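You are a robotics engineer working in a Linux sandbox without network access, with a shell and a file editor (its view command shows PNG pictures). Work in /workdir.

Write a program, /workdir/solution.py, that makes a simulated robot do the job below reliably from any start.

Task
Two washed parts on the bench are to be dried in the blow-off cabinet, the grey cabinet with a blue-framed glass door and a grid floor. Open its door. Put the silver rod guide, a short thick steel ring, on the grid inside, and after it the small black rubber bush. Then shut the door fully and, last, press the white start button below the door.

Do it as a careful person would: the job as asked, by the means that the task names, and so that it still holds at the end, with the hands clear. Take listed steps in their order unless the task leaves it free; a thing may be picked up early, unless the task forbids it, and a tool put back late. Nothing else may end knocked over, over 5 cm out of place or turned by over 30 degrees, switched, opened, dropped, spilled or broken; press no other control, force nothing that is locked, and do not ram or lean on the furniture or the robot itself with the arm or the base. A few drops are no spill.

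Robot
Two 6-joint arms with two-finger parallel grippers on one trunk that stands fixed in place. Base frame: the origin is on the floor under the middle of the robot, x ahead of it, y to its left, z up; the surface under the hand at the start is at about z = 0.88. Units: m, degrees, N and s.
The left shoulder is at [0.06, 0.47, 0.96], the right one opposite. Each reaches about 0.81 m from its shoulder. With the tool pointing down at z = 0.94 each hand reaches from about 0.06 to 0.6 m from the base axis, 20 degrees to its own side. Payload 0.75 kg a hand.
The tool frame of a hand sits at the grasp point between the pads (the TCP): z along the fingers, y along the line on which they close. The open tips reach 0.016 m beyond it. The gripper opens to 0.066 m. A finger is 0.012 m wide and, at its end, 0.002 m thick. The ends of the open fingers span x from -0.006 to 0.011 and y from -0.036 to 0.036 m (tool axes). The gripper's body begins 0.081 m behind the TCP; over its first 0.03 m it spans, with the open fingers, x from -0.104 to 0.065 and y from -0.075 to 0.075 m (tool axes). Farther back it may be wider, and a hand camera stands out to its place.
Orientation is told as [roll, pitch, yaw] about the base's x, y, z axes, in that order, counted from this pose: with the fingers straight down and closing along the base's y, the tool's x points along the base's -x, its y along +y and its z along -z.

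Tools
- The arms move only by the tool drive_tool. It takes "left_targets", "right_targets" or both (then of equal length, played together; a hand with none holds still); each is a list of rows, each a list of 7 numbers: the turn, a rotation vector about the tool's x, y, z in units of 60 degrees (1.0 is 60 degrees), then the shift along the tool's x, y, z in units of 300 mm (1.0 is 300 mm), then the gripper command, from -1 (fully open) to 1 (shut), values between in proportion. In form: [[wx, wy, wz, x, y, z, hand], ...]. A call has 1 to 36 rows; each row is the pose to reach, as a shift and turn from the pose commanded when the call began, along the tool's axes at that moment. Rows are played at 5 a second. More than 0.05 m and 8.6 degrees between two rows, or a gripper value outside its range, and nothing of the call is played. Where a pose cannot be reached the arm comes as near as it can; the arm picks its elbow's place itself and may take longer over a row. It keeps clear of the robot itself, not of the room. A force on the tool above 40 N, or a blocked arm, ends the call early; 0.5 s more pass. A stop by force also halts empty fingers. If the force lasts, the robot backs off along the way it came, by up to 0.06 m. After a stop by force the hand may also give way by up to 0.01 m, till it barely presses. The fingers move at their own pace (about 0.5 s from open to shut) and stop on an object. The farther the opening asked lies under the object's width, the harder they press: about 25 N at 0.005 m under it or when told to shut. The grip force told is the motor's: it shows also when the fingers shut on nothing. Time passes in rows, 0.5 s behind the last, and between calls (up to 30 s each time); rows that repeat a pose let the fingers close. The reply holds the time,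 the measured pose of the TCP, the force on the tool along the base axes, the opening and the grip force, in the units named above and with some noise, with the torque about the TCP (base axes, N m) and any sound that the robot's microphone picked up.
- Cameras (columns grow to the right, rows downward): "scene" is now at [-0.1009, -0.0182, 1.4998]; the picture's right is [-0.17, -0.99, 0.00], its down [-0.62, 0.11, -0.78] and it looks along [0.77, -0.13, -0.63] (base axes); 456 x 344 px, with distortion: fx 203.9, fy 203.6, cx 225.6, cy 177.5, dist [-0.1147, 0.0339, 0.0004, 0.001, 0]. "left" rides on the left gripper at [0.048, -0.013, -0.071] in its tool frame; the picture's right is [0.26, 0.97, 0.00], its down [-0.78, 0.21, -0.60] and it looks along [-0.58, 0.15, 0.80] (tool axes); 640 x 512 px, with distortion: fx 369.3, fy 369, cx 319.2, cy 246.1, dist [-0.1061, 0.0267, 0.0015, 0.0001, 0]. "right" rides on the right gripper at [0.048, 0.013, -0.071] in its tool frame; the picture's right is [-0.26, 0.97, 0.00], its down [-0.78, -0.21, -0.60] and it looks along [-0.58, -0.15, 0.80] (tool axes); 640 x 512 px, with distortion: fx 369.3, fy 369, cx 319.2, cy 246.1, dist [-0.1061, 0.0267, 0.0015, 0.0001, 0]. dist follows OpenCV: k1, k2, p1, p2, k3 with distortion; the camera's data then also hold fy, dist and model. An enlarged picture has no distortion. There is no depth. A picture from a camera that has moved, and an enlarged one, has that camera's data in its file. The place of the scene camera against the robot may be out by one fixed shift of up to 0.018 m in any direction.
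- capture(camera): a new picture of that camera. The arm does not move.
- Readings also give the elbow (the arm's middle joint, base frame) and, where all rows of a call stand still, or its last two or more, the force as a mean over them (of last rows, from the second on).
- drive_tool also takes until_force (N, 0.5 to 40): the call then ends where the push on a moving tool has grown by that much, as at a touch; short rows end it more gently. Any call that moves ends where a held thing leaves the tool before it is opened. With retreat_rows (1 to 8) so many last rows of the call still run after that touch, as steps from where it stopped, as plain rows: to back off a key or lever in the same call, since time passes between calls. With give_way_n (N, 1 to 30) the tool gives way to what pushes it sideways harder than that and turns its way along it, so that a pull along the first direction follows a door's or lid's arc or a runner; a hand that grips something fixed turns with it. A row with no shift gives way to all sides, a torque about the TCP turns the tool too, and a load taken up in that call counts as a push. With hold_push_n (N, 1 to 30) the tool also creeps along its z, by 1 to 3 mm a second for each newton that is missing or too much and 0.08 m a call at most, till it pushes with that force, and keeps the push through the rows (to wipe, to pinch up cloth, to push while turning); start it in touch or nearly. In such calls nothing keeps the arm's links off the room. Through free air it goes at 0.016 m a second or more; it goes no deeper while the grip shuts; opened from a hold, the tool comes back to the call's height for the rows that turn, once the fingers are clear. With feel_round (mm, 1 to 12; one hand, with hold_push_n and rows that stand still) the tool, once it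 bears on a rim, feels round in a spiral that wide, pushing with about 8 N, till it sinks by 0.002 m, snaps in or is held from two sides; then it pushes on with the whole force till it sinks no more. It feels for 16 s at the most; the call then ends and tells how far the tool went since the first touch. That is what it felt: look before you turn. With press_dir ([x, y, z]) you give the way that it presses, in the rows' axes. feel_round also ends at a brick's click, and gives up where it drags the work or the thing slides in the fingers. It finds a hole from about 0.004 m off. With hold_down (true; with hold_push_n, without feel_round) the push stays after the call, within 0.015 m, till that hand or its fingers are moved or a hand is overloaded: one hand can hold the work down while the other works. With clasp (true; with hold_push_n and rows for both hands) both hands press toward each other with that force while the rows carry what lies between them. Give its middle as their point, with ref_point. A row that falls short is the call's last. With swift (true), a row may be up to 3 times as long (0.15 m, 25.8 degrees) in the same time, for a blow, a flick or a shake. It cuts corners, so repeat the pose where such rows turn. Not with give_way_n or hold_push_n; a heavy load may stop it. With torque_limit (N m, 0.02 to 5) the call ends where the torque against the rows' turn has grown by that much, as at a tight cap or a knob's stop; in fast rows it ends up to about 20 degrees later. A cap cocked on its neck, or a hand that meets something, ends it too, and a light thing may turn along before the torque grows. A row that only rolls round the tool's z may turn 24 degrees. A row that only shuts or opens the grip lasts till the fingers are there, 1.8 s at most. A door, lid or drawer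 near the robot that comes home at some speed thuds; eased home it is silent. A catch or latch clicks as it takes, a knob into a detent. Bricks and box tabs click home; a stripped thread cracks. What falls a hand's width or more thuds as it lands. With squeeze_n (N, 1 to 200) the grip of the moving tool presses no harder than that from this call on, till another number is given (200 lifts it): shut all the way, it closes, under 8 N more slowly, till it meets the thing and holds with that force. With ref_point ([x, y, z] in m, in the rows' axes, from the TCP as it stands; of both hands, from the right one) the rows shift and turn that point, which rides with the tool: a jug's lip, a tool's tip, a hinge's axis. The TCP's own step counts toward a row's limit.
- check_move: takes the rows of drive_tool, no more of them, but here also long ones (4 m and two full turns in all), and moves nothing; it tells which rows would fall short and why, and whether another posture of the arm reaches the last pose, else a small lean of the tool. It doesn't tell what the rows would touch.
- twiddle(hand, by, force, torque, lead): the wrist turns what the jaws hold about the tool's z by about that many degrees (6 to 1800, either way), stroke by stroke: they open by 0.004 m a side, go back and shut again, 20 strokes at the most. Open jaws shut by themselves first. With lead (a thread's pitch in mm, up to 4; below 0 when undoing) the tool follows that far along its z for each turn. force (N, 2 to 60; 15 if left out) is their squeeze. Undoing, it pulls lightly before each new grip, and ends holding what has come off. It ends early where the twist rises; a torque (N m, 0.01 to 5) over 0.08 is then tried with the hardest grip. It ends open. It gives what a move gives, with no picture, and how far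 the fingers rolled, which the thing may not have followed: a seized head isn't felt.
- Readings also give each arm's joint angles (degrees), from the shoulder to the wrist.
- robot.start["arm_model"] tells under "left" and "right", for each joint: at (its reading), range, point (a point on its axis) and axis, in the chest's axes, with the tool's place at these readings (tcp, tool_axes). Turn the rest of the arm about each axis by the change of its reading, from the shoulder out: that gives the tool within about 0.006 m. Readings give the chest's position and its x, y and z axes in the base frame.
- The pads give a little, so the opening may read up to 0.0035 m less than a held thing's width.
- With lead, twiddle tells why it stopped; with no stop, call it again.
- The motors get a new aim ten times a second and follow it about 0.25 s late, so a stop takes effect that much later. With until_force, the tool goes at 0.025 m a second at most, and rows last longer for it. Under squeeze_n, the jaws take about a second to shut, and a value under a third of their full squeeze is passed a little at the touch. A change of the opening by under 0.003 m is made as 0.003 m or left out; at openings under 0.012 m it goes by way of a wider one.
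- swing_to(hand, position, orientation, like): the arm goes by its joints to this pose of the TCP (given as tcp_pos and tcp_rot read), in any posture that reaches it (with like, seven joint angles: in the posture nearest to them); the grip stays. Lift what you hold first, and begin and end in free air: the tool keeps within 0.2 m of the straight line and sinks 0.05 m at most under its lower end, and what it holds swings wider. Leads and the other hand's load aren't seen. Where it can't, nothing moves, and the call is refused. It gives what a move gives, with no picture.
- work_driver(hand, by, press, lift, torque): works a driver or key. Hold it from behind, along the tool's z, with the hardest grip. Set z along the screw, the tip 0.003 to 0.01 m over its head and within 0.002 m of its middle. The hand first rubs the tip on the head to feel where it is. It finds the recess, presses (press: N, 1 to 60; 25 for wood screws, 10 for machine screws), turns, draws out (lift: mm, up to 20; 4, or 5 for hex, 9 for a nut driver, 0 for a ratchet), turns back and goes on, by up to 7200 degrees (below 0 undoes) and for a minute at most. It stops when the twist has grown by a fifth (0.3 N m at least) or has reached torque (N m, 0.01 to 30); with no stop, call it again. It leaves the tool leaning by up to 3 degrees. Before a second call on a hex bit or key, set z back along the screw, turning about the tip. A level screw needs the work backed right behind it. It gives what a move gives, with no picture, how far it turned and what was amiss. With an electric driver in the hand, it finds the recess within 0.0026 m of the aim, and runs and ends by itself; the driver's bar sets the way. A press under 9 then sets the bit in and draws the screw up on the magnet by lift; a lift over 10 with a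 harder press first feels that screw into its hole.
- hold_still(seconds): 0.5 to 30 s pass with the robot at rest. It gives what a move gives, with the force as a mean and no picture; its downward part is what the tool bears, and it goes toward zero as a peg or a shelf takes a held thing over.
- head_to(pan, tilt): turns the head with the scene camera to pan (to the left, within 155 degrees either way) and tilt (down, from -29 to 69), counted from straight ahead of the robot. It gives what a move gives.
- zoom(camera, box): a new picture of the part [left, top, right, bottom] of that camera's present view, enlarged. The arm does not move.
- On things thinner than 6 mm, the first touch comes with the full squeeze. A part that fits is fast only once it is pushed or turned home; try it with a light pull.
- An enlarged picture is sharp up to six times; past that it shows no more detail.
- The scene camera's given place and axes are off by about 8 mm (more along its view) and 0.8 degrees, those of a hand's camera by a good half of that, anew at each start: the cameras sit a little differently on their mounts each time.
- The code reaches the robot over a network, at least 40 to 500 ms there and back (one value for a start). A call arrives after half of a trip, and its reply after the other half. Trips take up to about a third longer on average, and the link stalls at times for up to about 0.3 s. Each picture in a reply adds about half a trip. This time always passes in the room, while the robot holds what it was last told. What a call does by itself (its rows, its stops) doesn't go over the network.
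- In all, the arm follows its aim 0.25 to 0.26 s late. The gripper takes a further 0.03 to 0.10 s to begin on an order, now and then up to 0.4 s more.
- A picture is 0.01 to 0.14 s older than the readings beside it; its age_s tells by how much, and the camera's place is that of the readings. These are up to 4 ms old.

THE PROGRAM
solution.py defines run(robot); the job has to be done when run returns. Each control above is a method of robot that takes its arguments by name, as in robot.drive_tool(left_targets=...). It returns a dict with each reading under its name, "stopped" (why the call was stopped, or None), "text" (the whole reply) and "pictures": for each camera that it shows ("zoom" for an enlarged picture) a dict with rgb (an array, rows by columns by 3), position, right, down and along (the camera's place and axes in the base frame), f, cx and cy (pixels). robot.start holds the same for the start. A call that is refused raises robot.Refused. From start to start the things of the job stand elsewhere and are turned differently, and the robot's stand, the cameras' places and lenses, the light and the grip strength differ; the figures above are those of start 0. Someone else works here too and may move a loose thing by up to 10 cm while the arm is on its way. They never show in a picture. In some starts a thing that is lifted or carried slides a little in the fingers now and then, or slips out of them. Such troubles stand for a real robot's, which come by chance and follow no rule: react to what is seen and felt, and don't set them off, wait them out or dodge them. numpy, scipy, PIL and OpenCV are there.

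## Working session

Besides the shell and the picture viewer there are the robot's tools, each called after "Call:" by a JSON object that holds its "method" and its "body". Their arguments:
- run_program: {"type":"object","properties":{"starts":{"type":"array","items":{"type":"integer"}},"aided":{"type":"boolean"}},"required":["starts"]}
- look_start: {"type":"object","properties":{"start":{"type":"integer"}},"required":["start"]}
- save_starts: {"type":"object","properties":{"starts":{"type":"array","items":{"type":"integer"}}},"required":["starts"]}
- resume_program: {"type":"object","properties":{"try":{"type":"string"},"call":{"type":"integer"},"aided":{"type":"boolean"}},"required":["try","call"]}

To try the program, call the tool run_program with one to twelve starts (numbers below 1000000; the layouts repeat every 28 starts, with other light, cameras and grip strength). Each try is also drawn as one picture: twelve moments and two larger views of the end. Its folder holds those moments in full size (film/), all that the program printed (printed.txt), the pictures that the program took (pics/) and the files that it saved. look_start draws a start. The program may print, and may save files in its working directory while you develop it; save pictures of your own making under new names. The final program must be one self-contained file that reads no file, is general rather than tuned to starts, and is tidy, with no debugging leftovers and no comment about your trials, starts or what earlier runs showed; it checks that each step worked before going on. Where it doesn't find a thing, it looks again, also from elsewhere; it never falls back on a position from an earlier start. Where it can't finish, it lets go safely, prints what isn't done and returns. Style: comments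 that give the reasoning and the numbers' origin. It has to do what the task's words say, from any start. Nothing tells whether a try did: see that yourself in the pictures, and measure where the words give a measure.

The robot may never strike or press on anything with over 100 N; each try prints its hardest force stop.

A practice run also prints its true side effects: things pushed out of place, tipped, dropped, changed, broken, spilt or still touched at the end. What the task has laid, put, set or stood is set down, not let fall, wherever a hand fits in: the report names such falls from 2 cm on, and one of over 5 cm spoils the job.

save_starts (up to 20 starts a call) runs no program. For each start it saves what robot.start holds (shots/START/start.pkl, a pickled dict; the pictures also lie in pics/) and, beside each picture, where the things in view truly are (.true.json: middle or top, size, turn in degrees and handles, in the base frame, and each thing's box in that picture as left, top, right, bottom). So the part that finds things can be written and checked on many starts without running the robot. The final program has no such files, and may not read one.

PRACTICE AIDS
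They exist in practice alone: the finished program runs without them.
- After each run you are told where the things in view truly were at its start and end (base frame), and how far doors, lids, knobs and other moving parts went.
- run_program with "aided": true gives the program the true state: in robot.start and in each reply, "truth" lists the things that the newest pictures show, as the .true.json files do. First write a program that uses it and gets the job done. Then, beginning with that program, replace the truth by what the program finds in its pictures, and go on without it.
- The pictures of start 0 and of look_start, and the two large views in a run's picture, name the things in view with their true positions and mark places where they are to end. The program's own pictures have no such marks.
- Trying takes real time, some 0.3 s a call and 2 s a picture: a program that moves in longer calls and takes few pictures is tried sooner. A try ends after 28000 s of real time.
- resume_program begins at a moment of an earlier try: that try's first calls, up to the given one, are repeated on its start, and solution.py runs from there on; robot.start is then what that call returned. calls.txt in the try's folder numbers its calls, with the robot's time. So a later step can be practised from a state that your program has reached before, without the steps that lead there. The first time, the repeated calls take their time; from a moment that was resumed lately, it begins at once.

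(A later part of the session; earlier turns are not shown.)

```bash
cd /workdir; sed -n 900,1428p solution.py
```

```text
                cv2.fillConvexPoly(hidden, cv2.convexHull(pixels.astype(np.int32)), 1)
        view.hidden = cv2.dilate(hidden, np.ones((9, 9))) > 0
        return view

    def calibrate_mount(self, view):
        """Keep the best fit of the hand camera's mount; till one is good, its nominal pose."""
        view.pose = np.linalg.inv(self.right.read) @ view.pose
        mount, share = fit_mount(view)
        if share >= self.mount_share:
            self.mount, self.mount_share = mount if share > 0.7 else view.pose, share

    def sight_cabinet(self, angle_spread=0.01):
        """Learn the right hand's error from its view of the cabinet. False if too little fits."""
        arm, view = self.right, self.hand_view()
        # Only the sideways error carries over from posture to posture, as it is mostly the
        # cabinet's. Where the picture leaves the rest open, the readings are the best guess.
        view.pose = nudged(arm.read, arm.error * [1, 1, 0, 0, 0, 0]) @ self.mount
        camera, angle, fitting, in_view = fit_camera(view, self.cabinet, self.angle, angle_spread)
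        error = difference(camera @ np.linalg.inv(self.mount), arm.read)
        # The stated errors of scene camera and arm add up to less than 60 mm and 10 degrees.
        if (fitting < max(30, 0.5 * in_view) or np.linalg.norm(error[:3]) > 0.06
                or np.linalg.norm(error[3:]) > 10):
            return False
        arm.error, self.angle = error, angle
        return True

    def find_cabinet(self):
        """Find the shut cabinet, turning the head about if it is not in the first picture."""
        def views():
            yield View(self.robot.start["pictures"]["scene"])
            for pan, tilt in ((0, 38), (-25, 35), (25, 35), (0, 25)):
                self.robot.head_to(pan=pan, tilt=tilt)
                yield View(self.robot.capture(camera="scene")["pictures"]["scene"])

        for rough, support in map(search_cabinet, views()):
            if support > 0.6:
                close = self.glance(apply(rough, [0, -0.208, 1.1]), 0.75)
                cabinet, camera, share = fit_cabinet(close, rough)
                if share > 0.6:
                    break
        else:
            raise Failed("the cabinet with the blue door is not in sight")
        self.cabinet = cabinet
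        self.head_lift = camera[:3, 3] - close.pose[:3, 3]
        self.head_fix = close.pose[:3, :3].T @ camera[:3, :3]
        self.calibrate_mount(View(self.robot.start["pictures"]["right"]))
        # The right hand may rest close to the drill's guard, so it first draws straight back.
        self.right.move(shifted(self.right.aim, -0.06 * cabinet[:3, 0]))

    def see_door(self, expected):
        """Measure the door's angle, looking first where it is expected."""
        for guess, width in ((expected, 0.8), (45, 1.2), (0, 0.8), (90, 1.2)):
            view = self.glance(apply(swung(self.cabinet, guess), [0, -0.21, 1.13]), width)
            angle, share = fit_door(view, self.cabinet, np.arange(0, 111, 1.0))
            # An arm may hide much of the door, but a wrong angle fits the hinge side at most.
            if share > 0.3:
                self.angle = angle
                return
        raise Failed("the door's outline cannot be made out")

    # -- moving about

    def room(self, without=None, floor=None):
        return Room(self.cabinet, self.angle,
                    [item for item in self.places.items() if item[0] is not without], floor)

    def local(self, pose):
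        """Where the pose's origin lies in the cabinet's frame."""
        return apply(np.linalg.inv(self.cabinet), pose[:3, 3])

    def trail(self):
        """How far the right hand is held back from its aim on its way toward the cabinet.

        The soft arm trails by 4 mm at most in free air and by 1 mm more for each 3 N of push,
        which makes this a steadier gauge than the force reading.
        """
        return self.local(self.right.aim)[0] - self.local(self.right.pose)[0]

    def at_cabinet(self, tip, tilt, yaw):
        """Like tip_pose, in the cabinet's frame."""
        return self.cabinet @ tip_pose(tip, tilt, yaw)

    def at_door(self, angle, tip, tilt, yaw):
        """Like at_cabinet, but the tip (not the yaw) is given in the frame of the opened door."""
        return self.at_cabinet(turn("z", -angle) @ tip, tilt, yaw)

    def park(self, height=1.08):
        """Put the right hand where it hides neither the bench nor the cabinet from the head."""
        goal = tip_pose([self.cabinet[0, 3] - 0.16, self.right.shoulder[1], height], 20, 0)
        if np.linalg.norm(difference(goal, self.right.aim)[:3]) > 0.005:
            self.right.travel(self.room(), goal)
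            self.right.regain_aim()

    def back_off(self, arm):
        """Come away from whatever the hand is at, letting go of all but a part."""
        if arm.wanted_opening == 0 and arm.opening > 0.003 and not self.holding():
            arm.grip(min(arm.opening + 0.018, FULL_OPENING))
        arm.retrace(self.room())

    # -- the door; the tilts and yaws here keep every joint off its ends over the whole swing

    def pull_handle(self):
        """Take the handle's bar between the pads and pull the door ajar."""
        arm = self.right

        def on_handle(angle):
            # The bar lies 14 mm behind the fingertips. The hand keeps its heading while the
            # round bar turns between the pads, as the wrist could not follow the door round.
            yaw = 20 - 0.25 * angle
            tip = turn("z", -angle) @ HANDLE + 0.014 * turn("z", yaw)[:, 0]
            return self.at_cabinet(tip, 62, yaw)

        if self.angle < 8:
            # Close to the handle the camera sees only a corner of the door, which tells the range
            # badly. From farther back and lower down it sees the panel too.
            arm.wanted_opening = FULL_OPENING
            for tip in ([-0.17, -0.33, 1.07], [-0.15, -0.38, 1.13]):
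                arm.travel(self.room(), self.at_cabinet(tip, 53, 21))
                if self.sight_cabinet():
                    break
            else:
                raise Failed("the hand's camera cannot make out the cabinet")
        arm.wanted_opening = 0.045      # 16 mm to spare beside the bar and before the door
        arm.travel(self.room(), backed(on_handle(self.angle), 0.07))
        if not arm.settle(on_handle(self.angle), 0.004):
            arm.grip(0)
        if 0.006 < arm.opening < 0.018:     # the 12 mm bar is between the pads
            # Slowly for the first 6 degrees, in which the catch lets go.
            arm.move(*map(on_handle, np.linspace(self.angle, self.angle + 6, 4)[1:]), speed=0.03)
            arm.move(*map(on_handle, np.linspace(self.angle + 6, AJAR, 10)[1:]), speed=0.08)
        arm.grip(0.036)
        arm.move(backed(arm.aim, 0.07), speed=0.08)
        self.see_door(AJAR)

    def push_open(self):
        """Reach round the door's free edge and push its frame from the inside."""
        arm = self.right

        def behind(angle, gap):
            # The fingertips bear on the frame's upright, not on the glass.
            return self.at_door(angle, [DOOR[0][1] + gap, -0.388, 1.16], 62, 75 + angle / 10)

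        arm.grip(0)
        if self.angle < AJAR + 10:
            # Coming from the handle, the hand passes 70 mm beside the edge. That is nearly above
            # its shoulder, so it leans whichever way keeps the wrist off the pan axis.
            vias = (self.at_door(self.angle, [-0.02, -0.49, 1.16], tilt, yaw)
                    for tilt, yaw in ((55, 50), (45, 30), (45, 70), (45, 10)))
            _, via = choose((arm.comfort(self.room(), [via], 0), via) for via in vias)
            arm.travel(self.room(), via)
        arm.travel(self.room(), behind(self.angle, 0.045))
        arm.move(*(behind(angle, 0) for angle in np.linspace(self.angle, WIDE_OPEN - 5, 12)),
                 speed=0.07, rest=0)
        arm.move(behind(WIDE_OPEN, 0), speed=0.03)      # slowly, so that the door does not run on
        arm.move(behind(WIDE_OPEN, 0.07))
        self.angle = WIDE_OPEN
        self.park()
        self.see_door(WIDE_OPEN)

    def open_door(self):
        for _ in range(6):
            if self.angle > WIDE_OPEN - 10:
                return
            if self.angle < AJAR - 6:       # the gap is still too narrow for the hand
                self.pull_handle()
            else:
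                self.push_open()
        raise Failed(f"the door stays at {self.angle:.0f} degrees")

    def swing_back(self):
        """Push the open door back by its lower rail with the left hand, which is outside it."""
        arm = self.left

        def outside(angle, gap):
            return self.at_door(angle, [-gap, -0.26, 1.033], 57, -angle - 15)

        # It goes as far as it reaches with ease, but leaves the catch to the right hand.
        end = next((angle for angle in range(12, NEARLY_SHUT, 2)
                    if arm.ease(arm.posture(outside(angle, 0))) > 20), NEARLY_SHUT)
        arm.grip(0)
        arm.travel(self.room(), outside(self.angle, 0.05))
        arm.move(*(outside(angle, 0) for angle in np.linspace(self.angle, end + 6, 14)),
                 speed=0.05, rest=0)
        arm.move(outside(end, 0), speed=0.02)
        arm.move(outside(end, 0.06))
        self.angle = end
        arm.travel(self.room(), self.left_home)
        self.see_door(end)

    def press_home(self):
        """Ease the door shut at its top corner, the tool nearly level and so at its stiffest."""
        arm = self.right

        def outside(angle, gap):
            return self.at_door(angle, [-gap, -0.38, 1.285], 80, 5)

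        arm.grip(0)
        arm.travel(self.room(), outside(self.angle, 0.05))
        clicks = arm.clicks
        arm.move(*(outside(angle, 0) for angle in np.linspace(self.angle, min(self.angle, 6), 6)),
                 speed=0.04, rest=0)
        arm.move(outside(0, 0.02), speed=0.02, rest=0)
        # Trailing by 5.5 mm is a light touch on a door that has latched with a click;
        # 13 mm is the 25 N that a stiff catch may need.
        for gap in np.arange(0.012, -0.04, -0.004):
            stopped = arm.move(outside(0, gap), speed=0.02)
            if stopped or self.trail() > (0.0055 if arm.clicks > clicks else 0.013):
                break
        arm.move(outside(0, 0.08))
        self.angle = 0
        self.park()
        self.see_door(0)

    def shut_door(self):
        for _ in range(5):
            if self.angle > NEARLY_SHUT + 12:
                self.swing_back()
            else:
                self.press_home()
                # The angle is seen to 0.3 degrees, and the catch draws the door in from 3.
                if self.angle < 0.8:
                    return
        raise Failed(f"the door stays open by {self.angle:.1f} degrees")

    # -- the parts

    def find_part(self, part, last):
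        """Look at the part's last pose, if any, then all over bench and grid. True if found."""
        spots = [apply(self.cabinet, [-0.07, y, BENCH_Z]) for y in (-0.5, -0.29, -0.08, -0.71)]
        spots += [apply(self.cabinet, [0.12, y, GRID_Z]) for y in (-0.29, -0.12)]
        if last is not None:
            spots.insert(0, spot_under(last))

        def matches():
            views = []
            for spot in spots:
                # At 0.3 m across, the picture is enlarged six times and at its sharpest.
                views.append(self.glance(spot + [0, 0, 0.015], 0.3))
                yield search_part(views[-1], part, spot, self.room(), fallen=False)
            # A part that has slipped from the fingers may lie on its side or upside down.
            for spot, view in zip(spots, views):
                yield search_part(view, part, spot, self.room(), fallen=True)

        score, pose = choose(matches(), SURE)
        if score > SEEN:
            self.places[part] = pose
        return score > SEEN

    def find_parts(self):
        """Find both parts anew, as handling one may have shifted the other."""
        # The second round has the arm elsewhere, in case it stood in the way.
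        for height in (1.08, 1.2):
            self.park(height)
            last, self.places = self.places, {}
            missing = [part for part in (BUSH, GUIDE) if not self.find_part(part, last.get(part))]
            if not missing:
                return
        raise Failed(f"the {missing[0].name} is not in sight")

    def on_grid(self, part):
        """Whether the part's middle was seen at least 15 mm inside the grid's front edge."""
        x, y, z = self.local(self.places[part])
        return z > GRID_Z and x > GRID_X + 0.015 and GRID_Y[0] < y < GRID_Y[1]

    def holding(self):
        """Whether the right hand is shut on something as wide as a part (29 to 41 mm)."""
        return self.right.wanted_opening == 0 and 0.015 < self.right.opening < 0.045

    def bearing(self, point):
        """The yaw at which the right arm points straight at a point."""
        offset = point[:2] - self.right.shoulder[:2]
        return np.degrees(np.arctan2(offset[1], offset[0]))

    def best_grasp(self, part, tilt):
        """Comfort and tool pose of the best way to take the part with the tool at this tilt."""
        pose = self.places[part]
        room = self.room(part, spot_under(pose)[2])
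        yaws = self.bearing(pose[:3, 3]) + np.array(sorted(range(-60, 61, 6), key=abs))
        if abs(pose[2, 2]) < 0.9:
            # Lying on its side, it is taken square across or square by its ends.
            axis = np.degrees(np.arctan2(pose[1, 2], pose[0, 2]))
            yaws = yaws[np.abs((yaws - axis + 45) % 90 - 45) < 13]

        def rated(grasp):
            # The camera looks in low from behind the fingers, so its sight line needs room too.
            sight = np.linspace((grasp @ self.mount)[:3, 3], pose[:3, 3], 10)
            comfort = self.right.comfort(room, [grasp, backed(grasp, LOOK_FROM[0])], PICK_OPENING)
            return min(comfort, room.distances(sight).min() / 0.025), grasp

        return choose(rated(part.grasp(pose, tilt, yaw)) for yaw in yaws)

    def way_in(self, down):
        """Poses before the cabinet and over the slot, from which the hand comes down to `down`."""
        over = shifted(down, [0, 0, CARRY_HEIGHT])
        depth = self.local(over @ frame(TIP))[0] + 0.05
        return shifted(over, -depth * self.cabinet[:3, 0]), over

    def best_slot(self, part, tilt):
        """Comfort, place and tool pose of the best way to set the part down at this tilt."""
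        room = self.room(part, GRID_Z)
        # The guide goes to the left of the bush, so that the arm need not reach over it. Both
        # stand at least 24 mm clear of the grid's edge; deeper in, the hand would near the roof.
        across = (-0.19, -0.205, -0.22) if part is GUIDE else (-0.27, -0.285, -0.255)
        slots = [part.standing(apply(self.cabinet, [GRID_X + x, y, GRID_Z]))
                 for y in across for x in (0.06, 0.045)]
        downs = ((slot, part.grasp(slot, tilt, self.bearing(slot[:3, 3]) + aside))
                 for slot in slots for aside in (0, -10, -20, -30))
        return choose((self.right.comfort(room, [down, *self.way_in(down)], RELEASE_OPENING),
                       slot, down) for slot, down in downs)

    def best_tilt(self, part):
        """Comfort, tilt and grasp with which the part can best be both taken and set down.

        It stays upright only if the tilt is the same for both. Steeper tilts bring the wrist near
        the cabinet's roof, flatter ones the camera near the bench.
        """
        return choose((min(comfort, self.best_slot(part, tilt)[0]), tilt, grasp)
                      for tilt in (41, 45, 37, 49, 53, 33)
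                      for comfort, grasp in [self.best_grasp(part, tilt)])

    def crowded(self):
        """Whether the bush leaves the hand under 8 mm at the guide, and is easier to get at."""
        apart = np.linalg.norm(self.places[GUIDE][:3, 3] - self.places[BUSH][:3, 3])
        return apart < 0.08 and self.best_tilt(GUIDE)[0] < min(0.3, self.best_tilt(BUSH)[0])

    def sight_part(self, part, reach):
        """Find the part in the hand's picture and put the miss down to the hand."""
        known = self.places[part]
        score, pose = track_part(self.hand_view(), part, known, reach)
        if score < SEEN:
            raise Failed(f"the {part.name} is not where it was")
        miss = known[:3, 3] - pose[:3, 3]
        # A miss of over 20 mm is likelier a part that has been moved than the hand's error.
        # It is believed only once the head has seen the part in the same place again.
        if np.linalg.norm(miss) > 0.02 and np.linalg.norm(known[:3, 3] - self.doubted) > 0.01:
            self.doubted = known[:3, 3]
            raise Failed(f"the {part.name} seems to be {1000 * np.linalg.norm(miss):.0f} mm aside")
        self.right.error[:3] += miss

    def pick(self, part):
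        """Come at the part along the fingers, taking aim on the way, and lift it."""
        arm, pose = self.right, self.places[part]
        comfort, self.tilt, grasp = self.best_tilt(part)
        if comfort <= 0:
            raise Failed(f"the hand cannot get at the {part.name}")
        arm.wanted_opening = FULL_OPENING
        arm.travel(self.room(), backed(grasp, LOOK_FROM[0]))
        self.sight_part(part, 0.04)
        arm.wanted_opening = PICK_OPENING
        for distance in LOOK_FROM[1:]:
            if arm.settle(backed(grasp, distance), run_up=RUN_UP):
                raise Failed(f"the hand met something on its way down to the {part.name}")
            self.sight_part(part, 0.015)
        arm.settle(grasp, run_up=RUN_UP)
        arm.grip(0)
        if pose[2, 2] > 0.9 and arm.opening > 0.034:
            # Upright, both parts are 29 mm wide where they are held. More than that is the rim of
            # the guide's flange, a poor hold: the hand is lower than it seems.
            arm.grip(PICK_OPENING)
            arm.error[2] -= 0.004
            arm.settle(grasp, run_up=RUN_UP)
            arm.grip(0)
        if not self.holding():
            arm.grip(PICK_OPENING)      # shut fingers would drag the part along as they leave
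            raise Failed(f"the fingers did not shut on the {part.name}")
        self.held, arm.load = part, apply(np.linalg.inv(arm.pose) @ pose, part.points())
        lifted = shifted(backed(grasp, 0.02), [0, 0, 0.045])
        # Should the part slip out and stop the arm, the hand still comes clear of it.
        if arm.move(shifted(grasp, [0, 0, 0.03]), lifted, speed=0.06):
            arm.move(lifted)

    def set_down(self, down):
        """Lower the part till it bears on the floor, let go and lift the hand off it."""
        arm = self.right
        arm.move(shifted(down, [0, 0, 0.008]), speed=0.04)
        heights = [arm.pose[2, 3]]
        # Going down, the arm follows step for step until the part stands on something: then two
        # steps of 4 mm bring it less than 3 mm lower. This holds wherever the part has slid to.
        for depth in np.arange(-0.004, 0.035, 0.004):
            stopped = arm.move(shifted(down, [0, 0, -depth]), speed=0.02)
            heights.append(arm.pose[2, 3])
            if stopped or len(heights) > 2 and heights[-3] - heights[-1] < 0.003:
                break
        else:
            raise Failed("no floor was felt under the part")
        # With the push taken off, the hand does not drop as the fingers open.
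        arm.move(shifted(arm.aim, [0, 0, arm.pose[2, 3] - arm.aim[2, 3] - 0.003]), speed=0.03)
        arm.grip(arm.opening + 0.018)
        arm.load = np.zeros((0, 3))
        arm.move(shifted(arm.aim, [0, 0, CARRY_HEIGHT]), speed=0.06, rest=0)

    def place(self, part):
        """Carry the part over the bench to the cabinet's mouth and straight in to its slot."""
        arm = self.right
        _, slot, down = self.best_slot(part, self.tilt)
        before, over = self.way_in(down)
        # From here the hand's camera sees the panel past the part. Should that fail, the aim
        # taken on the part itself is good enough for a slot with 24 mm to spare.
        arm.travel(self.room(part), self.at_cabinet([-0.075, -0.27, 1.035], self.tilt, 25))
        self.sight_cabinet(2)
        if arm.move(before, over, speed=0.08) or not self.holding():
            raise Failed(f"the {part.name} did not get into the cabinet")
        self.places[part] = slot
        self.set_down(down)
        arm.move(shifted(before, [0, 0, CARRY_HEIGHT]), speed=0.08)

    def set_aside(self, part):
        """Stand the part on the bench again, a hand's width from the other one."""
        arm, room = self.right, self.room(part, BENCH_Z)
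        others = [pose[:3, 3] for other, pose in self.places.items() if other is not part]
        spots = (apply(self.cabinet, [-0.08, y, BENCH_Z]) for y in (-0.33, -0.46, -0.2, -0.55))
        slots = (part.standing(spot) for spot in spots
                 if all(np.linalg.norm(spot - other) > 0.11 for other in others))
        downs = ((slot, part.grasp(slot, self.tilt, self.bearing(slot[:3, 3]) + aside))
                 for slot in slots for aside in (0, -20, 20))
        _, slot, down = choose((arm.comfort(room, [down], RELEASE_OPENING), slot, down)
                               for slot, down in downs)
        arm.travel(self.room(part), shifted(down, [0, 0, CARRY_HEIGHT]))
        self.places[part] = slot
        self.set_down(down)

    def load_cabinet(self):
        """Go on until both parts are seen on the grid, wherever they get to in between."""
        for _ in range(14):
            if not self.holding():
                self.right.load = np.zeros((0, 3))
                self.find_parts()
                if self.on_grid(GUIDE) and self.on_grid(BUSH):
                    return
            try:
                if not self.holding():
                    self.pick(BUSH if self.on_grid(GUIDE) or self.crowded() else GUIDE)
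                if not self.holding():
                    print(f"Trying again: the {self.held.name} slipped out as it was lifted.")
                # The bush goes in only after the guide; till then it is just moved out of the way.
                elif self.held is GUIDE or self.on_grid(GUIDE):
                    self.place(self.held)
                else:
                    self.set_aside(BUSH)
            except Failed as trouble:
                print(f"Trying again: {trouble}.")
                self.back_off(self.right)
        raise Failed("the parts do not get onto the grid")

    # -- the button

    def press_start(self, firmness):
        """Press START with the shut fingertips till it clicks or they trail by `firmness`."""
        arm = self.right

        def facing(gap):
            # Leaning 56 degrees, the hand clears both the bench and the door. Its foremost point
            # is then the fingertips' upper corner, 3 mm ahead of their middle and 3 mm above it.
            return self.at_cabinet(START_BUTTON - [gap + 0.003, 0, 0.003], 56, 8)

        # Open fingers leave the panel in view; they shut only for the last 40 mm.
        arm.wanted_opening = FULL_OPENING
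        arm.travel(self.room(), shifted(facing(0.075), [0, 0, 0.04]))
        sighted = self.sight_cabinet()
        arm.settle(shifted(facing(0.04), [0, 0, 0.005]))
        if self.sight_cabinet() or sighted:
            clicks = arm.clicks
            arm.grip(0)
            arm.settle(facing(0.01))
            start = arm.aim
            # The button clicks part way through its 4 mm, so one more step takes it home.
            for depth in np.arange(0.006, 0.035, 0.003):
                clicked = arm.clicks > clicks
                stopped = arm.move(shifted(start, depth * self.cabinet[:3, 0]), speed=0.02)
                if stopped or clicked or self.trail() > firmness:
                    break
        arm.move(shifted(facing(0.03), [0, 0, 0.02]), shifted(facing(0.05), [0, 0, 0.05]))
        self.park()

    def started(self):
        """Whether the amber (blowing) or the green (dry) lamp is lit."""
        view = self.glance(apply(self.cabinet, [0, -0.208, 0.95]), 0.3)
        brightness = view.rgb.mean(-1)
        patch = np.mgrid[0:1, -0.005:0.0051:0.001, -0.005:0.0051:0.001].reshape(3, -1).T
        *lamps, display = (np.nanpercentile(
            sample(brightness, view.project(apply(self.cabinet, spot + patch))), 70)
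            for spot in (*LAMPS, DISPLAY))
        # A dark lamp has about half of the display's brightness, a lit one about twice as much.
        return max(lamps) > 0.9 * display

    def start_cycle(self):
        for firmness in (0.009, 0.011, 0.013):      # about 15, 20 and 25 N (see trail)
            self.press_start(firmness)
            if self.started():
                return
        raise Failed("no lamp lights up after pressing START")

    def recover(self):
        """After a step has failed, bring both hands into the open and look at the door anew."""
        if self.cabinet is None:
            return
        if not np.allclose(self.left.aim, self.left_home, atol=0.001):
            self.back_off(self.left)
            self.left.travel(self.room(), self.left_home)
        self.back_off(self.right)
        if self.holding():
            self.set_aside(self.held)
        self.see_door(self.angle)
        self.park()


def run(robot):
    job = Job(robot)
    steps = [("find the cabinet", job.find_cabinet), ("open the door", job.open_door),
             ("put the guide and the bush on the grid", job.load_cabinet),
             ("shut the door", job.shut_door), ("press START", job.start_cycle)]
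    # Each step goes by what it sees, so one that fails can be begun again.
    setbacks = 0
    while steps and setbacks < 3:
        name, step = steps[0]
        try:
            step()
            steps.pop(0)
        except (Failed, robot.Refused) as trouble:
            print(f"Could not {name}: {trouble}.")
            setbacks += 1
            try:
                job.recover()
            except (Failed, robot.Refused) as trouble:
                print(f"Could not get clear: {trouble}.")
    if steps:
        print(f"Not done: {'; '.join(name for name, _ in steps)}.")
    else:
        print("Done: both parts are on the grid, the door is shut and the cabinet has started.")
```

Call:
{"method": "run_program", "body": {"starts": [2804,2808,2809,2813,2814,2816,2817,2818,2820,2821,2822,2823]}}

```text
start 2804: the program ran to its end; ended at 284 s after 129 calls; force stops 0; side effects: none; picture: runs/022_start2804/film.png
truly, at the start (base frame, m): blow-off cabinet door middle [0.483, -0.152, 1.162], turned to 0.0 degrees (shut 0.0, open 110.0); wet rod guide middle [0.412, -0.403, 0.891], turned 26.0 degrees; blow-off cabinet grid top [0.635, -0.15, 1.012], turned -90.0 degrees; test bush middle [0.435, -0.228, 0.895], turned 44.0 degrees; blow-off cabinet start button middle [0.468, -0.105, 0.915], slid to -0.0 (shut 0.0, open 0.004); salt test coupon middle [0.445, 0.34, 0.921], turned -90.0 degrees; salt spray chamber start button middle [0.37, 0.385, 0.83], slid to -0.0 (shut 0.0, open 0.004); venting drill guard door middle [0.484, -0.748, 1.264], turned to 0.0 degrees (shut 0.0, open 110.0); venting drill start button middle [0.468, -0.705, 0.915], slid to -0.0 (shut 0.0, open 0.004); salt spray chamber stop button middle [0.37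, 0.295, 0.83], slid to -0.0 (shut 0.0, open 0.004); blow-off cabinet stop button middle [0.468, -0.195, 0.915], slid to -0.0 (shut 0.0, open 0.004); venting drill stop button middle [0.468, -0.795, 0.915], slid to -0.0 (shut 0.0, open 0.004)
truly, at the end (base frame, m): blow-off cabinet door middle [0.483, -0.152, 1.162], turned to -0.0 degrees (shut 0.0, open 110.0); wet rod guide middle [0.577, -0.13, 1.023], turned 4.0 degrees; blow-off cabinet grid top [0.635, -0.15, 1.012], turned -90.0 degrees; test bush middle [0.574, -0.211, 1.027], turned 31.0 degrees; blow-off cabinet start button middle [0.468, -0.105, 0.915], slid to -0.0 (shut 0.0, open 0.004); salt test coupon middle [0.445, 0.34, 0.921], turned -90.0 degrees; venting drill start button middle [0.468, -0.705, 0.915], slid to -0.0 (shut 0.0, open 0.004); salt spray chamber start button middle [0.37, 0.385, 0.83], slid to -0.0 (shut 0.0, open 0.004); venting drill guard door middle [0.484, -0.748, 1.264], turned to 0.0 degrees (shut 0.0, open 110.0); blow-off cabinet stop button middle [0.468, -0.195, 0.915], slid to -0.0 (shut 0.0, open 0.004); salt spray chamber stop button middle [0.37, 0.295, 0.83], slid to -0.0 (shut 0.0, open 0.004); venting drill stop button middle [0.468, -0.795, 0.915], slid to -0.0 (shut 0.0, open 0.004); air bench nuts drawer middle [0.526, -0.595, 0.747], slid to 0.0 (shut 0.0, open 0.352)
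truly, parts that move: blow-off cabinet door turns from 0 (shut) to 110 (open) degrees: 0 at the start, 0 to 92.5 on the way, -0 at the end; blow-off cabinet start button slides from 0 (shut) to 4 (open) mm: -0 at the start, -0 to 4 on the way, -0 at the end; salt spray chamber start button slides from 0 (shut) to 4 (open) mm: -0 at the start, -0 to -0 on the way, -0 at the end; venting drill guard door turns from 0 (shut) to 110 (open) degrees: 0 at the start, 0 to 0 on the way, 0 at the end; venting drill start button slides from 0 (shut) to 4 (open) mm: -0 at the start, -0 to -0 on the way, -0 at the end; salt spray chamber stop button slides from 0 (shut) to 4 (open) mm: -0 at the start, -0 to -0 on the way, -0 at the end; blow-off cabinet stop button slides from 0 (shut) to 4 (open) mm: -0 at the start, -0 to -0 on the way, -0 at the end; venting drill stop button slides from 0 (shut) to 4 (open) mm: -0 at the start, -0 to -0 on the way, -0 at the end
Trying again: the rod guide is not where it was.
Done: both parts are on the grid, the door is shut and the cabinet has started.

start 2808: the program ran to its end; ended at 249 s after 121 calls; force stops 0; side effects: none; picture: runs/022_start2808/film.png
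truly, at the start (base frame, m): blow-off cabinet door middle [0.483, -0.102, 1.162], turned to 0.0 degrees (shut 0.0, open 110.0); wet rod guide middle [0.435, -0.425, 0.891], turned -75.0 degrees; blow-off cabinet grid top [0.635, -0.1, 1.012], turned -90.0 degrees; test bush middle [0.394, -0.268, 0.895], turned 56.0 degrees; blow-off cabinet start button middle [0.468, -0.055, 0.915], slid to -0.0 (shut 0.0, open 0.004); salt test coupon middle [0.445, 0.39, 0.921], turned -90.0 degrees; venting drill guard door middle [0.484, -0.698, 1.264], turned to 0.0 degrees (shut 0.0, open 110.0); salt spray chamber start button middle [0.37, 0.435, 0.83], slid to -0.0 (shut 0.0, open 0.004); salt spray chamber stop button middle [0.37, 0.345, 0.83], slid to -0.0 (shut 0.0, open 0.004); venting drill drill middle [0.645, -0.722, 1.08], turned to -0.0 degrees (shut 0.0, open 360.0); blow-off cabinet stop button middle [0.468, -0.145, 0.915], slid to -0.0 (shut 0.0, open 0.004)
truly, at the end (base frame, m): blow-off cabinet door middle [0.483, -0.102, 1.162], turned to -0.0 degrees (shut 0.0, open 110.0); wet rod guide middle [0.56, -0.078, 1.023], turned -19.0 degrees; blow-off cabinet grid top [0.635, -0.1, 1.012], turned -90.0 degrees; test bush middle [0.578, -0.16, 1.027], turned 54.0 degrees; blow-off cabinet start button middle [0.468, -0.055, 0.915], slid to -0.0 (shut 0.0, open 0.004); salt test coupon middle [0.445, 0.39, 0.921], turned -90.0 degrees; venting drill start button middle [0.468, -0.655, 0.915], slid to -0.0 (shut 0.0, open 0.004); venting drill guard door middle [0.484, -0.698, 1.264], turned to 0.0 degrees (shut 0.0, open 110.0); salt spray chamber start button middle [0.37, 0.435, 0.83], slid to -0.0 (shut 0.0, open 0.004); salt spray chamber stop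 button middle [0.37, 0.345, 0.83], slid to -0.0 (shut 0.0, open 0.004); venting drill stop button middle [0.468, -0.745, 0.915], slid to -0.0 (shut 0.0, open 0.004); blow-off cabinet stop button middle [0.468, -0.145, 0.915], slid to -0.0 (shut 0.0, open 0.004); venting drill drill middle [0.645, -0.722, 1.08], turned to -0.0 degrees (shut 0.0, open 360.0); air bench nuts drawer middle [0.526, -0.545, 0.747], slid to 0.0 (shut 0.0, open 0.352)
truly, parts that move: blow-off cabinet door turns from 0 (shut) to 110 (open) degrees: 0 at the start, 0 to 92.8 on the way, -0 at the end; blow-off cabinet start button slides from 0 (shut) to 4 (open) mm: -0 at the start, -0 to 4 on the way, -0 at the end; venting drill guard door turns from 0 (shut) to 110 (open) degrees: 0 at the start, 0 to 0 on the way, 0 at the end; salt spray chamber start button slides from 0 (shut) to 4 (open) mm: -0 at the start, -0 to -0 on the way, -0 at the end; salt spray chamber stop button slides from 0 (shut) to 4 (open) mm: -0 at the start, -0 to -0 on the way, -0 at the end; venting drill drill turns from 0 (shut) to 360 (open) degrees: -0 at the start, -0 to -0 on the way, -0 at the end; blow-off cabinet stop button slides from 0 (shut) to 4 (open) mm: -0 at the start, -0 to -0 on the way, -0 at the end; air bench nuts drawer slides from 0 (shut) to 352 (open) mm: 0 at the start, 0 to 0 on the way, 0 at the end
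Done: both parts are on the grid, the door is shut and the cabinet has started.

start 2809: the program ran to its end; ended at 286 s after 125 calls; force stops 0; side effects: none; picture: runs/022_start2809/film.png
truly, at the start (base frame, m): blow-off cabinet door middle [0.483, -0.052, 1.162], turned to 0.0 degrees (shut 0.0, open 110.0); wet rod guide middle [0.378, -0.268, 0.891], turned 116.0 degrees; blow-off cabinet grid top [0.635, -0.05, 1.012], turned -90.0 degrees; test bush middle [0.418, -0.054, 0.895], turned 161.0 degrees; blow-off cabinet start button middle [0.468, -0.005, 0.915], slid to -0.0 (shut 0.0, open 0.004); venting drill guard door middle [0.484, -0.648, 1.264], turned to 0.0 degrees (shut 0.0, open 110.0); salt test coupon middle [0.445, 0.44, 0.921], turned -90.0 degrees; venting drill start button middle [0.468, -0.605, 0.915], slid to -0.0 (shut 0.0, open 0.004); salt spray chamber start button middle [0.37, 0.485, 0.83], slid to -0.0 (shut 0.0, open 0.004); salt spray chamber stop button middle [0.37, 0.395, 0.83], slid to -0.0 (shut 0.0, open 0.004); venting drill stop button middle [0.468, -0.695, 0.915], slid to -0.0 (shut 0.0, open 0.004); venting drill drill middle [0.645, -0.672, 1.08], turned to -0.0 degrees (shut 0.0, open 360.0)
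truly, at the end (base frame, m): blow-off cabinet door middle [0.483, -0.052, 1.162], turned to -0.0 degrees (shut 0.0, open 110.0); wet rod guide middle [0.556, -0.044, 1.023], turned 146.0 degrees; blow-off cabinet grid top [0.635, -0.05, 1.012], turned -90.0 degrees; test bush middle [0.559, -0.126, 1.027], turned 139.0 degrees; blow-off cabinet start button middle [0.468, -0.005, 0.915], slid to -0.0 (shut 0.0, open 0.004); venting drill start button middle [0.468, -0.605, 0.915], slid to -0.0 (shut 0.0, open 0.004); salt test coupon middle [0.445, 0.44, 0.921], turned -90.0 degrees; venting drill guard door middle [0.484, -0.648, 1.264], turned to 0.0 degrees (shut 0.0, open 110.0); venting drill stop button middle [0.468, -0.695, 0.915], slid to -0.0 (shut 0.0, open 0.004); salt spray chamber start button middle [0.37, 0.485, 0.83], slid to -0.0 (shut 0.0, open 0.004); salt spray chamber stop button middle [0.37, 0.395, 0.83], slid to -0.0 (shut 0.0, open 0.004); venting drill drill middle [0.645, -0.672, 1.08], turned to -0.0 degrees (shut 0.0, open 360.0); air bench nuts drawer middle [0.526, -0.495, 0.747], slid to 0.0 (shut 0.0, open 0.352); venting drill drill slide middle [0.645, -0.754, 1.077], slid to 0.0 (shut 0.0, open 0.036); blow-off cabinet stop button middle [0.468, -0.095, 0.915], slid to -0.0 (shut 0.0, open 0.004)
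truly, parts that move: blow-off cabinet door turns from 0 (shut) to 110 (open) degrees: 0 at the start, 0 to 92.9 on the way, -0 at the end; blow-off cabinet start button slides from 0 (shut) to 4 (open) mm: -0 at the start, -0 to 4 on the way, -0 at the end; venting drill guard door turns from 0 (shut) to 110 (open) degrees: 0 at the start, 0 to 0 on the way, 0 at the end; venting drill start button slides from 0 (shut) to 4 (open) mm: -0 at the start, -0 to -0 on the way, -0 at the end; salt spray chamber start button slides from 0 (shut) to 4 (open) mm: -0 at the start, -0 to -0 on the way, -0 at the end; salt spray chamber stop button slides from 0 (shut) to 4 (open) mm: -0 at the start, -0 to -0 on the way, -0 at the end; venting drill stop button slides from 0 (shut) to 4 (open) mm: -0 at the start, -0 to -0 on the way, -0 at the end; venting drill drill turns from 0 (shut) to 360 (open) degrees: -0 at the start, -0 to -0 on the way, -0 at the end
Done: both parts are on the grid, the door is shut and the cabinet has started.

start 2813: the program ran to its end; ended at 241 s after 126 calls; force stops 0; side effects: none; picture: runs/022_start2813/film.png
truly, at the start (base frame, m): blow-off cabinet door middle [0.483, -0.052, 1.162], turned to 0.0 degrees (shut 0.0, open 110.0); wet rod guide middle [0.455, -0.303, 0.891], turned 82.0 degrees; blow-off cabinet grid top [0.635, -0.05, 1.012], turned -90.0 degrees; test bush middle [0.333, -0.248, 0.895], turned -141.0 degrees; blow-off cabinet start button middle [0.468, -0.005, 0.915], slid to -0.0 (shut 0.0, open 0.004); venting drill guard door middle [0.484, -0.648, 1.264], turned to 0.0 degrees (shut 0.0, open 110.0); salt test coupon middle [0.445, 0.44, 0.921], turned -90.0 degrees; venting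 drill start button middle [0.468, -0.605, 0.915], slid to -0.0 (shut 0.0, open 0.004); salt spray chamber start button middle [0.37, 0.485, 0.83], slid to -0.0 (shut 0.0, open 0.004); salt spray chamber stop button middle [0.37, 0.395, 0.83], slid to -0.0 (shut 0.0, open 0.004); venting drill stop button middle [0.468, -0.695, 0.915], slid to -0.0 (shut 0.0, open 0.004); venting drill drill middle [0.645, -0.672, 1.08], turned to -0.0 degrees (shut 0.0, open 360.0)
truly, at the end (base frame, m): blow-off cabinet door middle [0.483, -0.052, 1.162], turned to -0.0 degrees (shut 0.0, open 110.0); wet rod guide middle [0.564, -0.057, 1.023], turned 117.0 degrees; blow-off cabinet grid top [0.635, -0.05, 1.012], turned -90.0 degrees; test bush middle [0.557, -0.123, 1.027], turned -129.0 degrees; blow-off cabinet start button middle [0.468, -0.005, 0.915], slid to -0.0 (shut 0.0, open 0.004); salt test coupon middle [0.445, 0.44, 0.921], turned -90.0 degrees; venting drill start button middle [0.468, -0.605, 0.915], slid to -0.0 (shut 0.0, open 0.004); venting drill guard door middle [0.484, -0.648, 1.264], turned to 0.0 degrees (shut 0.0, open 110.0); salt spray chamber start button middle [0.37, 0.485, 0.83], slid to -0.0 (shut 0.0, open 0.004); venting drill stop button middle [0.468, -0.695, 0.915], slid to -0.0 (shut 0.0, open 0.004); salt spray chamber stop button middle [0.37, 0.395, 0.83], slid to -0.0 (shut 0.0, open 0.004); venting drill drill middle [0.645, -0.672, 1.08], turned to -0.0 degrees (shut 0.0, open 360.0); air bench nuts drawer middle [0.526, -0.495, 0.747], slid to 0.0 (shut 0.0, open 0.352); blow-off cabinet stop button middle [0.468, -0.095, 0.915], slid to -0.0 (shut 0.0, open 0.004); venting drill drill slide middle [0.645, -0.754, 1.077], slid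 to 0.0 (shut 0.0, open 0.036)
truly, parts that move: blow-off cabinet door turns from 0 (shut) to 110 (open) degrees: 0 at the start, 0 to 93.2 on the way, -0 at the end; blow-off cabinet start button slides from 0 (shut) to 4 (open) mm: -0 at the start, -0 to 4 on the way, -0 at the end; venting drill guard door turns from 0 (shut) to 110 (open) degrees: 0 at the start, 0 to 0 on the way, 0 at the end; venting drill start button slides from 0 (shut) to 4 (open) mm: -0 at the start, -0 to -0 on the way, -0 at the end; salt spray chamber start button slides from 0 (shut) to 4 (open) mm: -0 at the start, -0 to -0 on the way, -0 at the end; salt spray chamber stop button slides from 0 (shut) to 4 (open) mm: -0 at the start, -0 to -0 on the way, -0 at the end; venting drill stop button slides from 0 (shut) to 4 (open) mm: -0 at the start, -0 to -0 on the way, -0 at the end; venting drill drill turns from 0 (shut) to 360 (open) degrees: -0 at the start, -0 to -0 on the way, -0 at the end
Done: both parts are on the grid, the door is shut and the cabinet has started.

start 2814: the program ran to its end; ended at 274 s after 123 calls; force stops 0; side effects: none; picture: runs/022_start2814/film.png
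truly, at the start (base frame, m): blow-off cabinet door middle [0.483, -0.052, 1.162], turned to 0.0 degrees (shut 0.0, open 110.0); wet rod guide middle [0.398, -0.192, 0.891], turned -15.0 degrees; blow-off cabinet grid top [0.635, -0.05, 1.012], turned -90.0 degrees; test bush middle [0.363, -0.075, 0.895], turned 10.0 degrees; blow-off cabinet start button middle [0.468, -0.005, 0.915], slid to -0.0 (shut 0.0, open 0.004); venting drill guard door middle [0.484, -0.648, 1.264], turned to 0.0 degrees (shut 0.0, open 110.0); salt test coupon middle [0.445, 0.44, 0.921], turned -90.0 degrees; venting drill start button middle [0.468, -0.605, 0.915], slid to -0.0 (shut 0.0, open 0.004); salt spray chamber start button middle [0.37, 0.485, 0.83], slid to -0.0 (shut 0.0, open 0.004); salt spray chamber stop button middle [0.37, 0.395, 0.83], slid to -0.0 (shut 0.0, open 0.004); venting drill stop button middle [0.468, -0.695, 0.915], slid to -0.0 (shut 0.0, open 0.004); venting drill drill middle [0.645, -0.672, 1.08], turned to -0.0 degrees (shut 0.0, open 360.0)
truly, at the end (base frame, m): blow-off cabinet door middle [0.483, -0.052, 1.162], turned to -0.0 degrees (shut 0.0, open 110.0); wet rod guide middle [0.561, -0.042, 1.023], turned 4.0 degrees; blow-off cabinet grid top [0.635, -0.05, 1.012], turned -90.0 degrees; test bush middle [0.561, -0.124, 1.027], turned -25.0 degrees; blow-off cabinet start button middle [0.468, -0.005, 0.915], slid to -0.0 (shut 0.0, open 0.004); venting drill start button middle [0.468, -0.605, 0.915], slid to -0.0 (shut 0.0, open 0.004); salt test coupon middle [0.445, 0.44, 0.921], turned -90.0 degrees; venting drill guard door middle [0.484, -0.648, 1.264], turned to 0.0 degrees (shut 0.0, open 110.0); venting drill stop button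 middle [0.468, -0.695, 0.915], slid to -0.0 (shut 0.0, open 0.004); salt spray chamber start button middle [0.37, 0.485, 0.83], slid to -0.0 (shut 0.0, open 0.004); salt spray chamber stop button middle [0.37, 0.395, 0.83], slid to -0.0 (shut 0.0, open 0.004); venting drill drill middle [0.645, -0.672, 1.08], turned to -0.0 degrees (shut 0.0, open 360.0); air bench nuts drawer middle [0.526, -0.495, 0.747], slid to 0.0 (shut 0.0, open 0.352); venting drill drill slide middle [0.645, -0.754, 1.077], slid to 0.0 (shut 0.0, open 0.036); blow-off cabinet stop button middle [0.468, -0.095, 0.915], slid to -0.0 (shut 0.0, open 0.004)
truly, parts that move: blow-off cabinet door turns from 0 (shut) to 110 (open) degrees: 0 at the start, 0 to 92.5 on the way, -0 at the end; blow-off cabinet start button slides from 0 (shut) to 4 (open) mm: -0 at the start, -0 to 4 on the way, -0 at the end; venting drill guard door turns from 0 (shut) to 110 (open) degrees: 0 at the start, 0 to 0 on the way, 0 at the end; venting drill start button slides from 0 (shut) to 4 (open) mm: -0 at the start, -0 to -0 on the way, -0 at the end; salt spray chamber start button slides from 0 (shut) to 4 (open) mm: -0 at the start, -0 to -0 on the way, -0 at the end; salt spray chamber stop button slides from 0 (shut) to 4 (open) mm: -0 at the start, -0 to -0 on the way, -0 at the end; venting drill stop button slides from 0 (shut) to 4 (open) mm: -0 at the start, -0 to -0 on the way, -0 at the end; venting drill drill turns from 0 (shut) to 360 (open) degrees: -0 at the start, -0 to -0 on the way, -0 at the end
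Done: both parts are on the grid, the door is shut and the cabinet has started.

start 2816: the program ran to its end; ended at 258 s after 119 calls; force stops 0; side effects: none; picture: runs/022_start2816/film.png
truly, at the start (base frame, m): blow-off cabinet door middle [0.433, -0.002, 1.162], turned to 0.0 degrees (shut 0.0, open 110.0); wet rod guide middle [0.398, -0.42, 0.891], turned -34.0 degrees; blow-off cabinet grid top [0.585, 0.0, 1.012], turned -90.0 degrees; test bush middle [0.361, -0.198, 0.895], turned -49.0 degrees; blow-off cabinet start button middle [0.418, 0.045, 0.915], slid to -0.0 (shut 0.0, open 0.004); venting drill guard door middle [0.434, -0.598, 1.264], turned to 0.0 degrees (shut 0.0, open 110.0); salt test coupon middle [0.395, 0.49, 0.921], turned -90.0 degrees; venting drill start button middle [0.418, -0.555, 0.915], slid to -0.0 (shut 0.0, open 0.004); venting drill stop button middle [0.418, -0.645, 0.915], slid to -0.0 (shut 0.0, open 0.004); salt spray chamber stop button middle [0.32, 0.445, 0.83], slid to -0.0 (shut 0.0, open 0.004); salt spray chamber start button middle [0.32, 0.535, 0.83], slid to -0.0 (shut 0.0, open 0.004); venting drill drill middle [0.595, -0.622, 1.08], turned to -0.0 degrees (shut 0.0, open 360.0); venting drill drill slide middle [0.595, -0.704, 1.077], slid to 0.0 (shut 0.0, open 0.036); air bench nuts drawer middle [0.476, -0.445, 0.747], slid to 0.0 (shut 0.0, open 0.352); salt spray chamber test time dial middle [0.311, 0.49, 0.71], turned to 0.0 degrees (shut 0.0, open 120.0)
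truly, at the end (base frame, m): blow-off cabinet door middle [0.433, -0.002, 1.162], turned to -0.0 degrees (shut 0.0, open 110.0); wet rod guide middle [0.507, 0.011, 1.023], turned 17.0 degrees; blow-off cabinet grid top [0.585, 0.0, 1.012], turned -90.0 degrees; test bush middle [0.506, -0.073, 1.027], turned -60.0 degrees; blow-off cabinet start button middle [0.418, 0.045, 0.915], slid to -0.0 (shut 0.0, open 0.004); salt test coupon middle [0.395, 0.49, 0.921], turned -90.0 degrees; venting drill start button middle [0.418, -0.555, 0.915], slid to -0.0 (shut 0.0, open 0.004); venting drill guard door middle [0.434, -0.598, 1.264], turned to 0.0 degrees (shut 0.0, open 110.0); salt spray chamber stop button middle [0.32, 0.445, 0.83], slid to -0.0 (shut 0.0, open 0.004); venting drill stop button middle [0.418, -0.645, 0.915], slid to -0.0 (shut 0.0, open 0.004); salt spray chamber start button middle [0.32, 0.535, 0.83], slid to -0.0 (shut 0.0, open 0.004); venting drill drill middle [0.595, -0.622, 1.08], turned to -0.0 degrees (shut 0.0, open 360.0); air bench nuts drawer middle [0.476, -0.445, 0.747], slid to 0.0 (shut 0.0, open 0.352); venting drill drill slide middle [0.595, -0.704, 1.077], slid to 0.0 (shut 0.0, open 0.036); salt spray chamber test time dial middle [0.311, 0.49, 0.71], turned to 0.0 degrees (shut 0.0, open 120.0)
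truly, parts that move: blow-off cabinet door turns from 0 (shut) to 110 (open) degrees: 0 at the start, 0 to 94.3 on the way, -0 at the end; blow-off cabinet start button slides from 0 (shut) to 4 (open) mm: -0 at the start, -0 to 4 on the way, -0 at the end; venting drill guard door turns from 0 (shut) to 110 (open) degrees: 0 at the start, 0 to 0 on the way, 0 at the end; venting drill start button slides from 0 (shut) to 4 (open) mm: -0 at the start, -0 to -0 on the way, -0 at the end; venting drill stop button slides from 0 (shut) to 4 (open) mm: -0 at the start, -0 to -0 on the way, -0 at the end; salt spray chamber stop button slides from 0 (shut) to 4 (open) mm: -0 at the start, -0 to -0 on the way, -0 at the end; salt spray chamber start button slides from 0 (shut) to 4 (open) mm: -0 at the start, -0 to -0 on the way, -0 at the end; venting drill drill turns from 0 (shut) to 360 (open) degrees: -0 at the start, -0 to -0 on the way, -0 at the end
Done: both parts are on the grid, the door is shut and the cabinet has started.

start 2817: the program ran to its end; ended at 255 s after 126 calls; force stops 0; side effects: none; picture: runs/022_start2817/film.png
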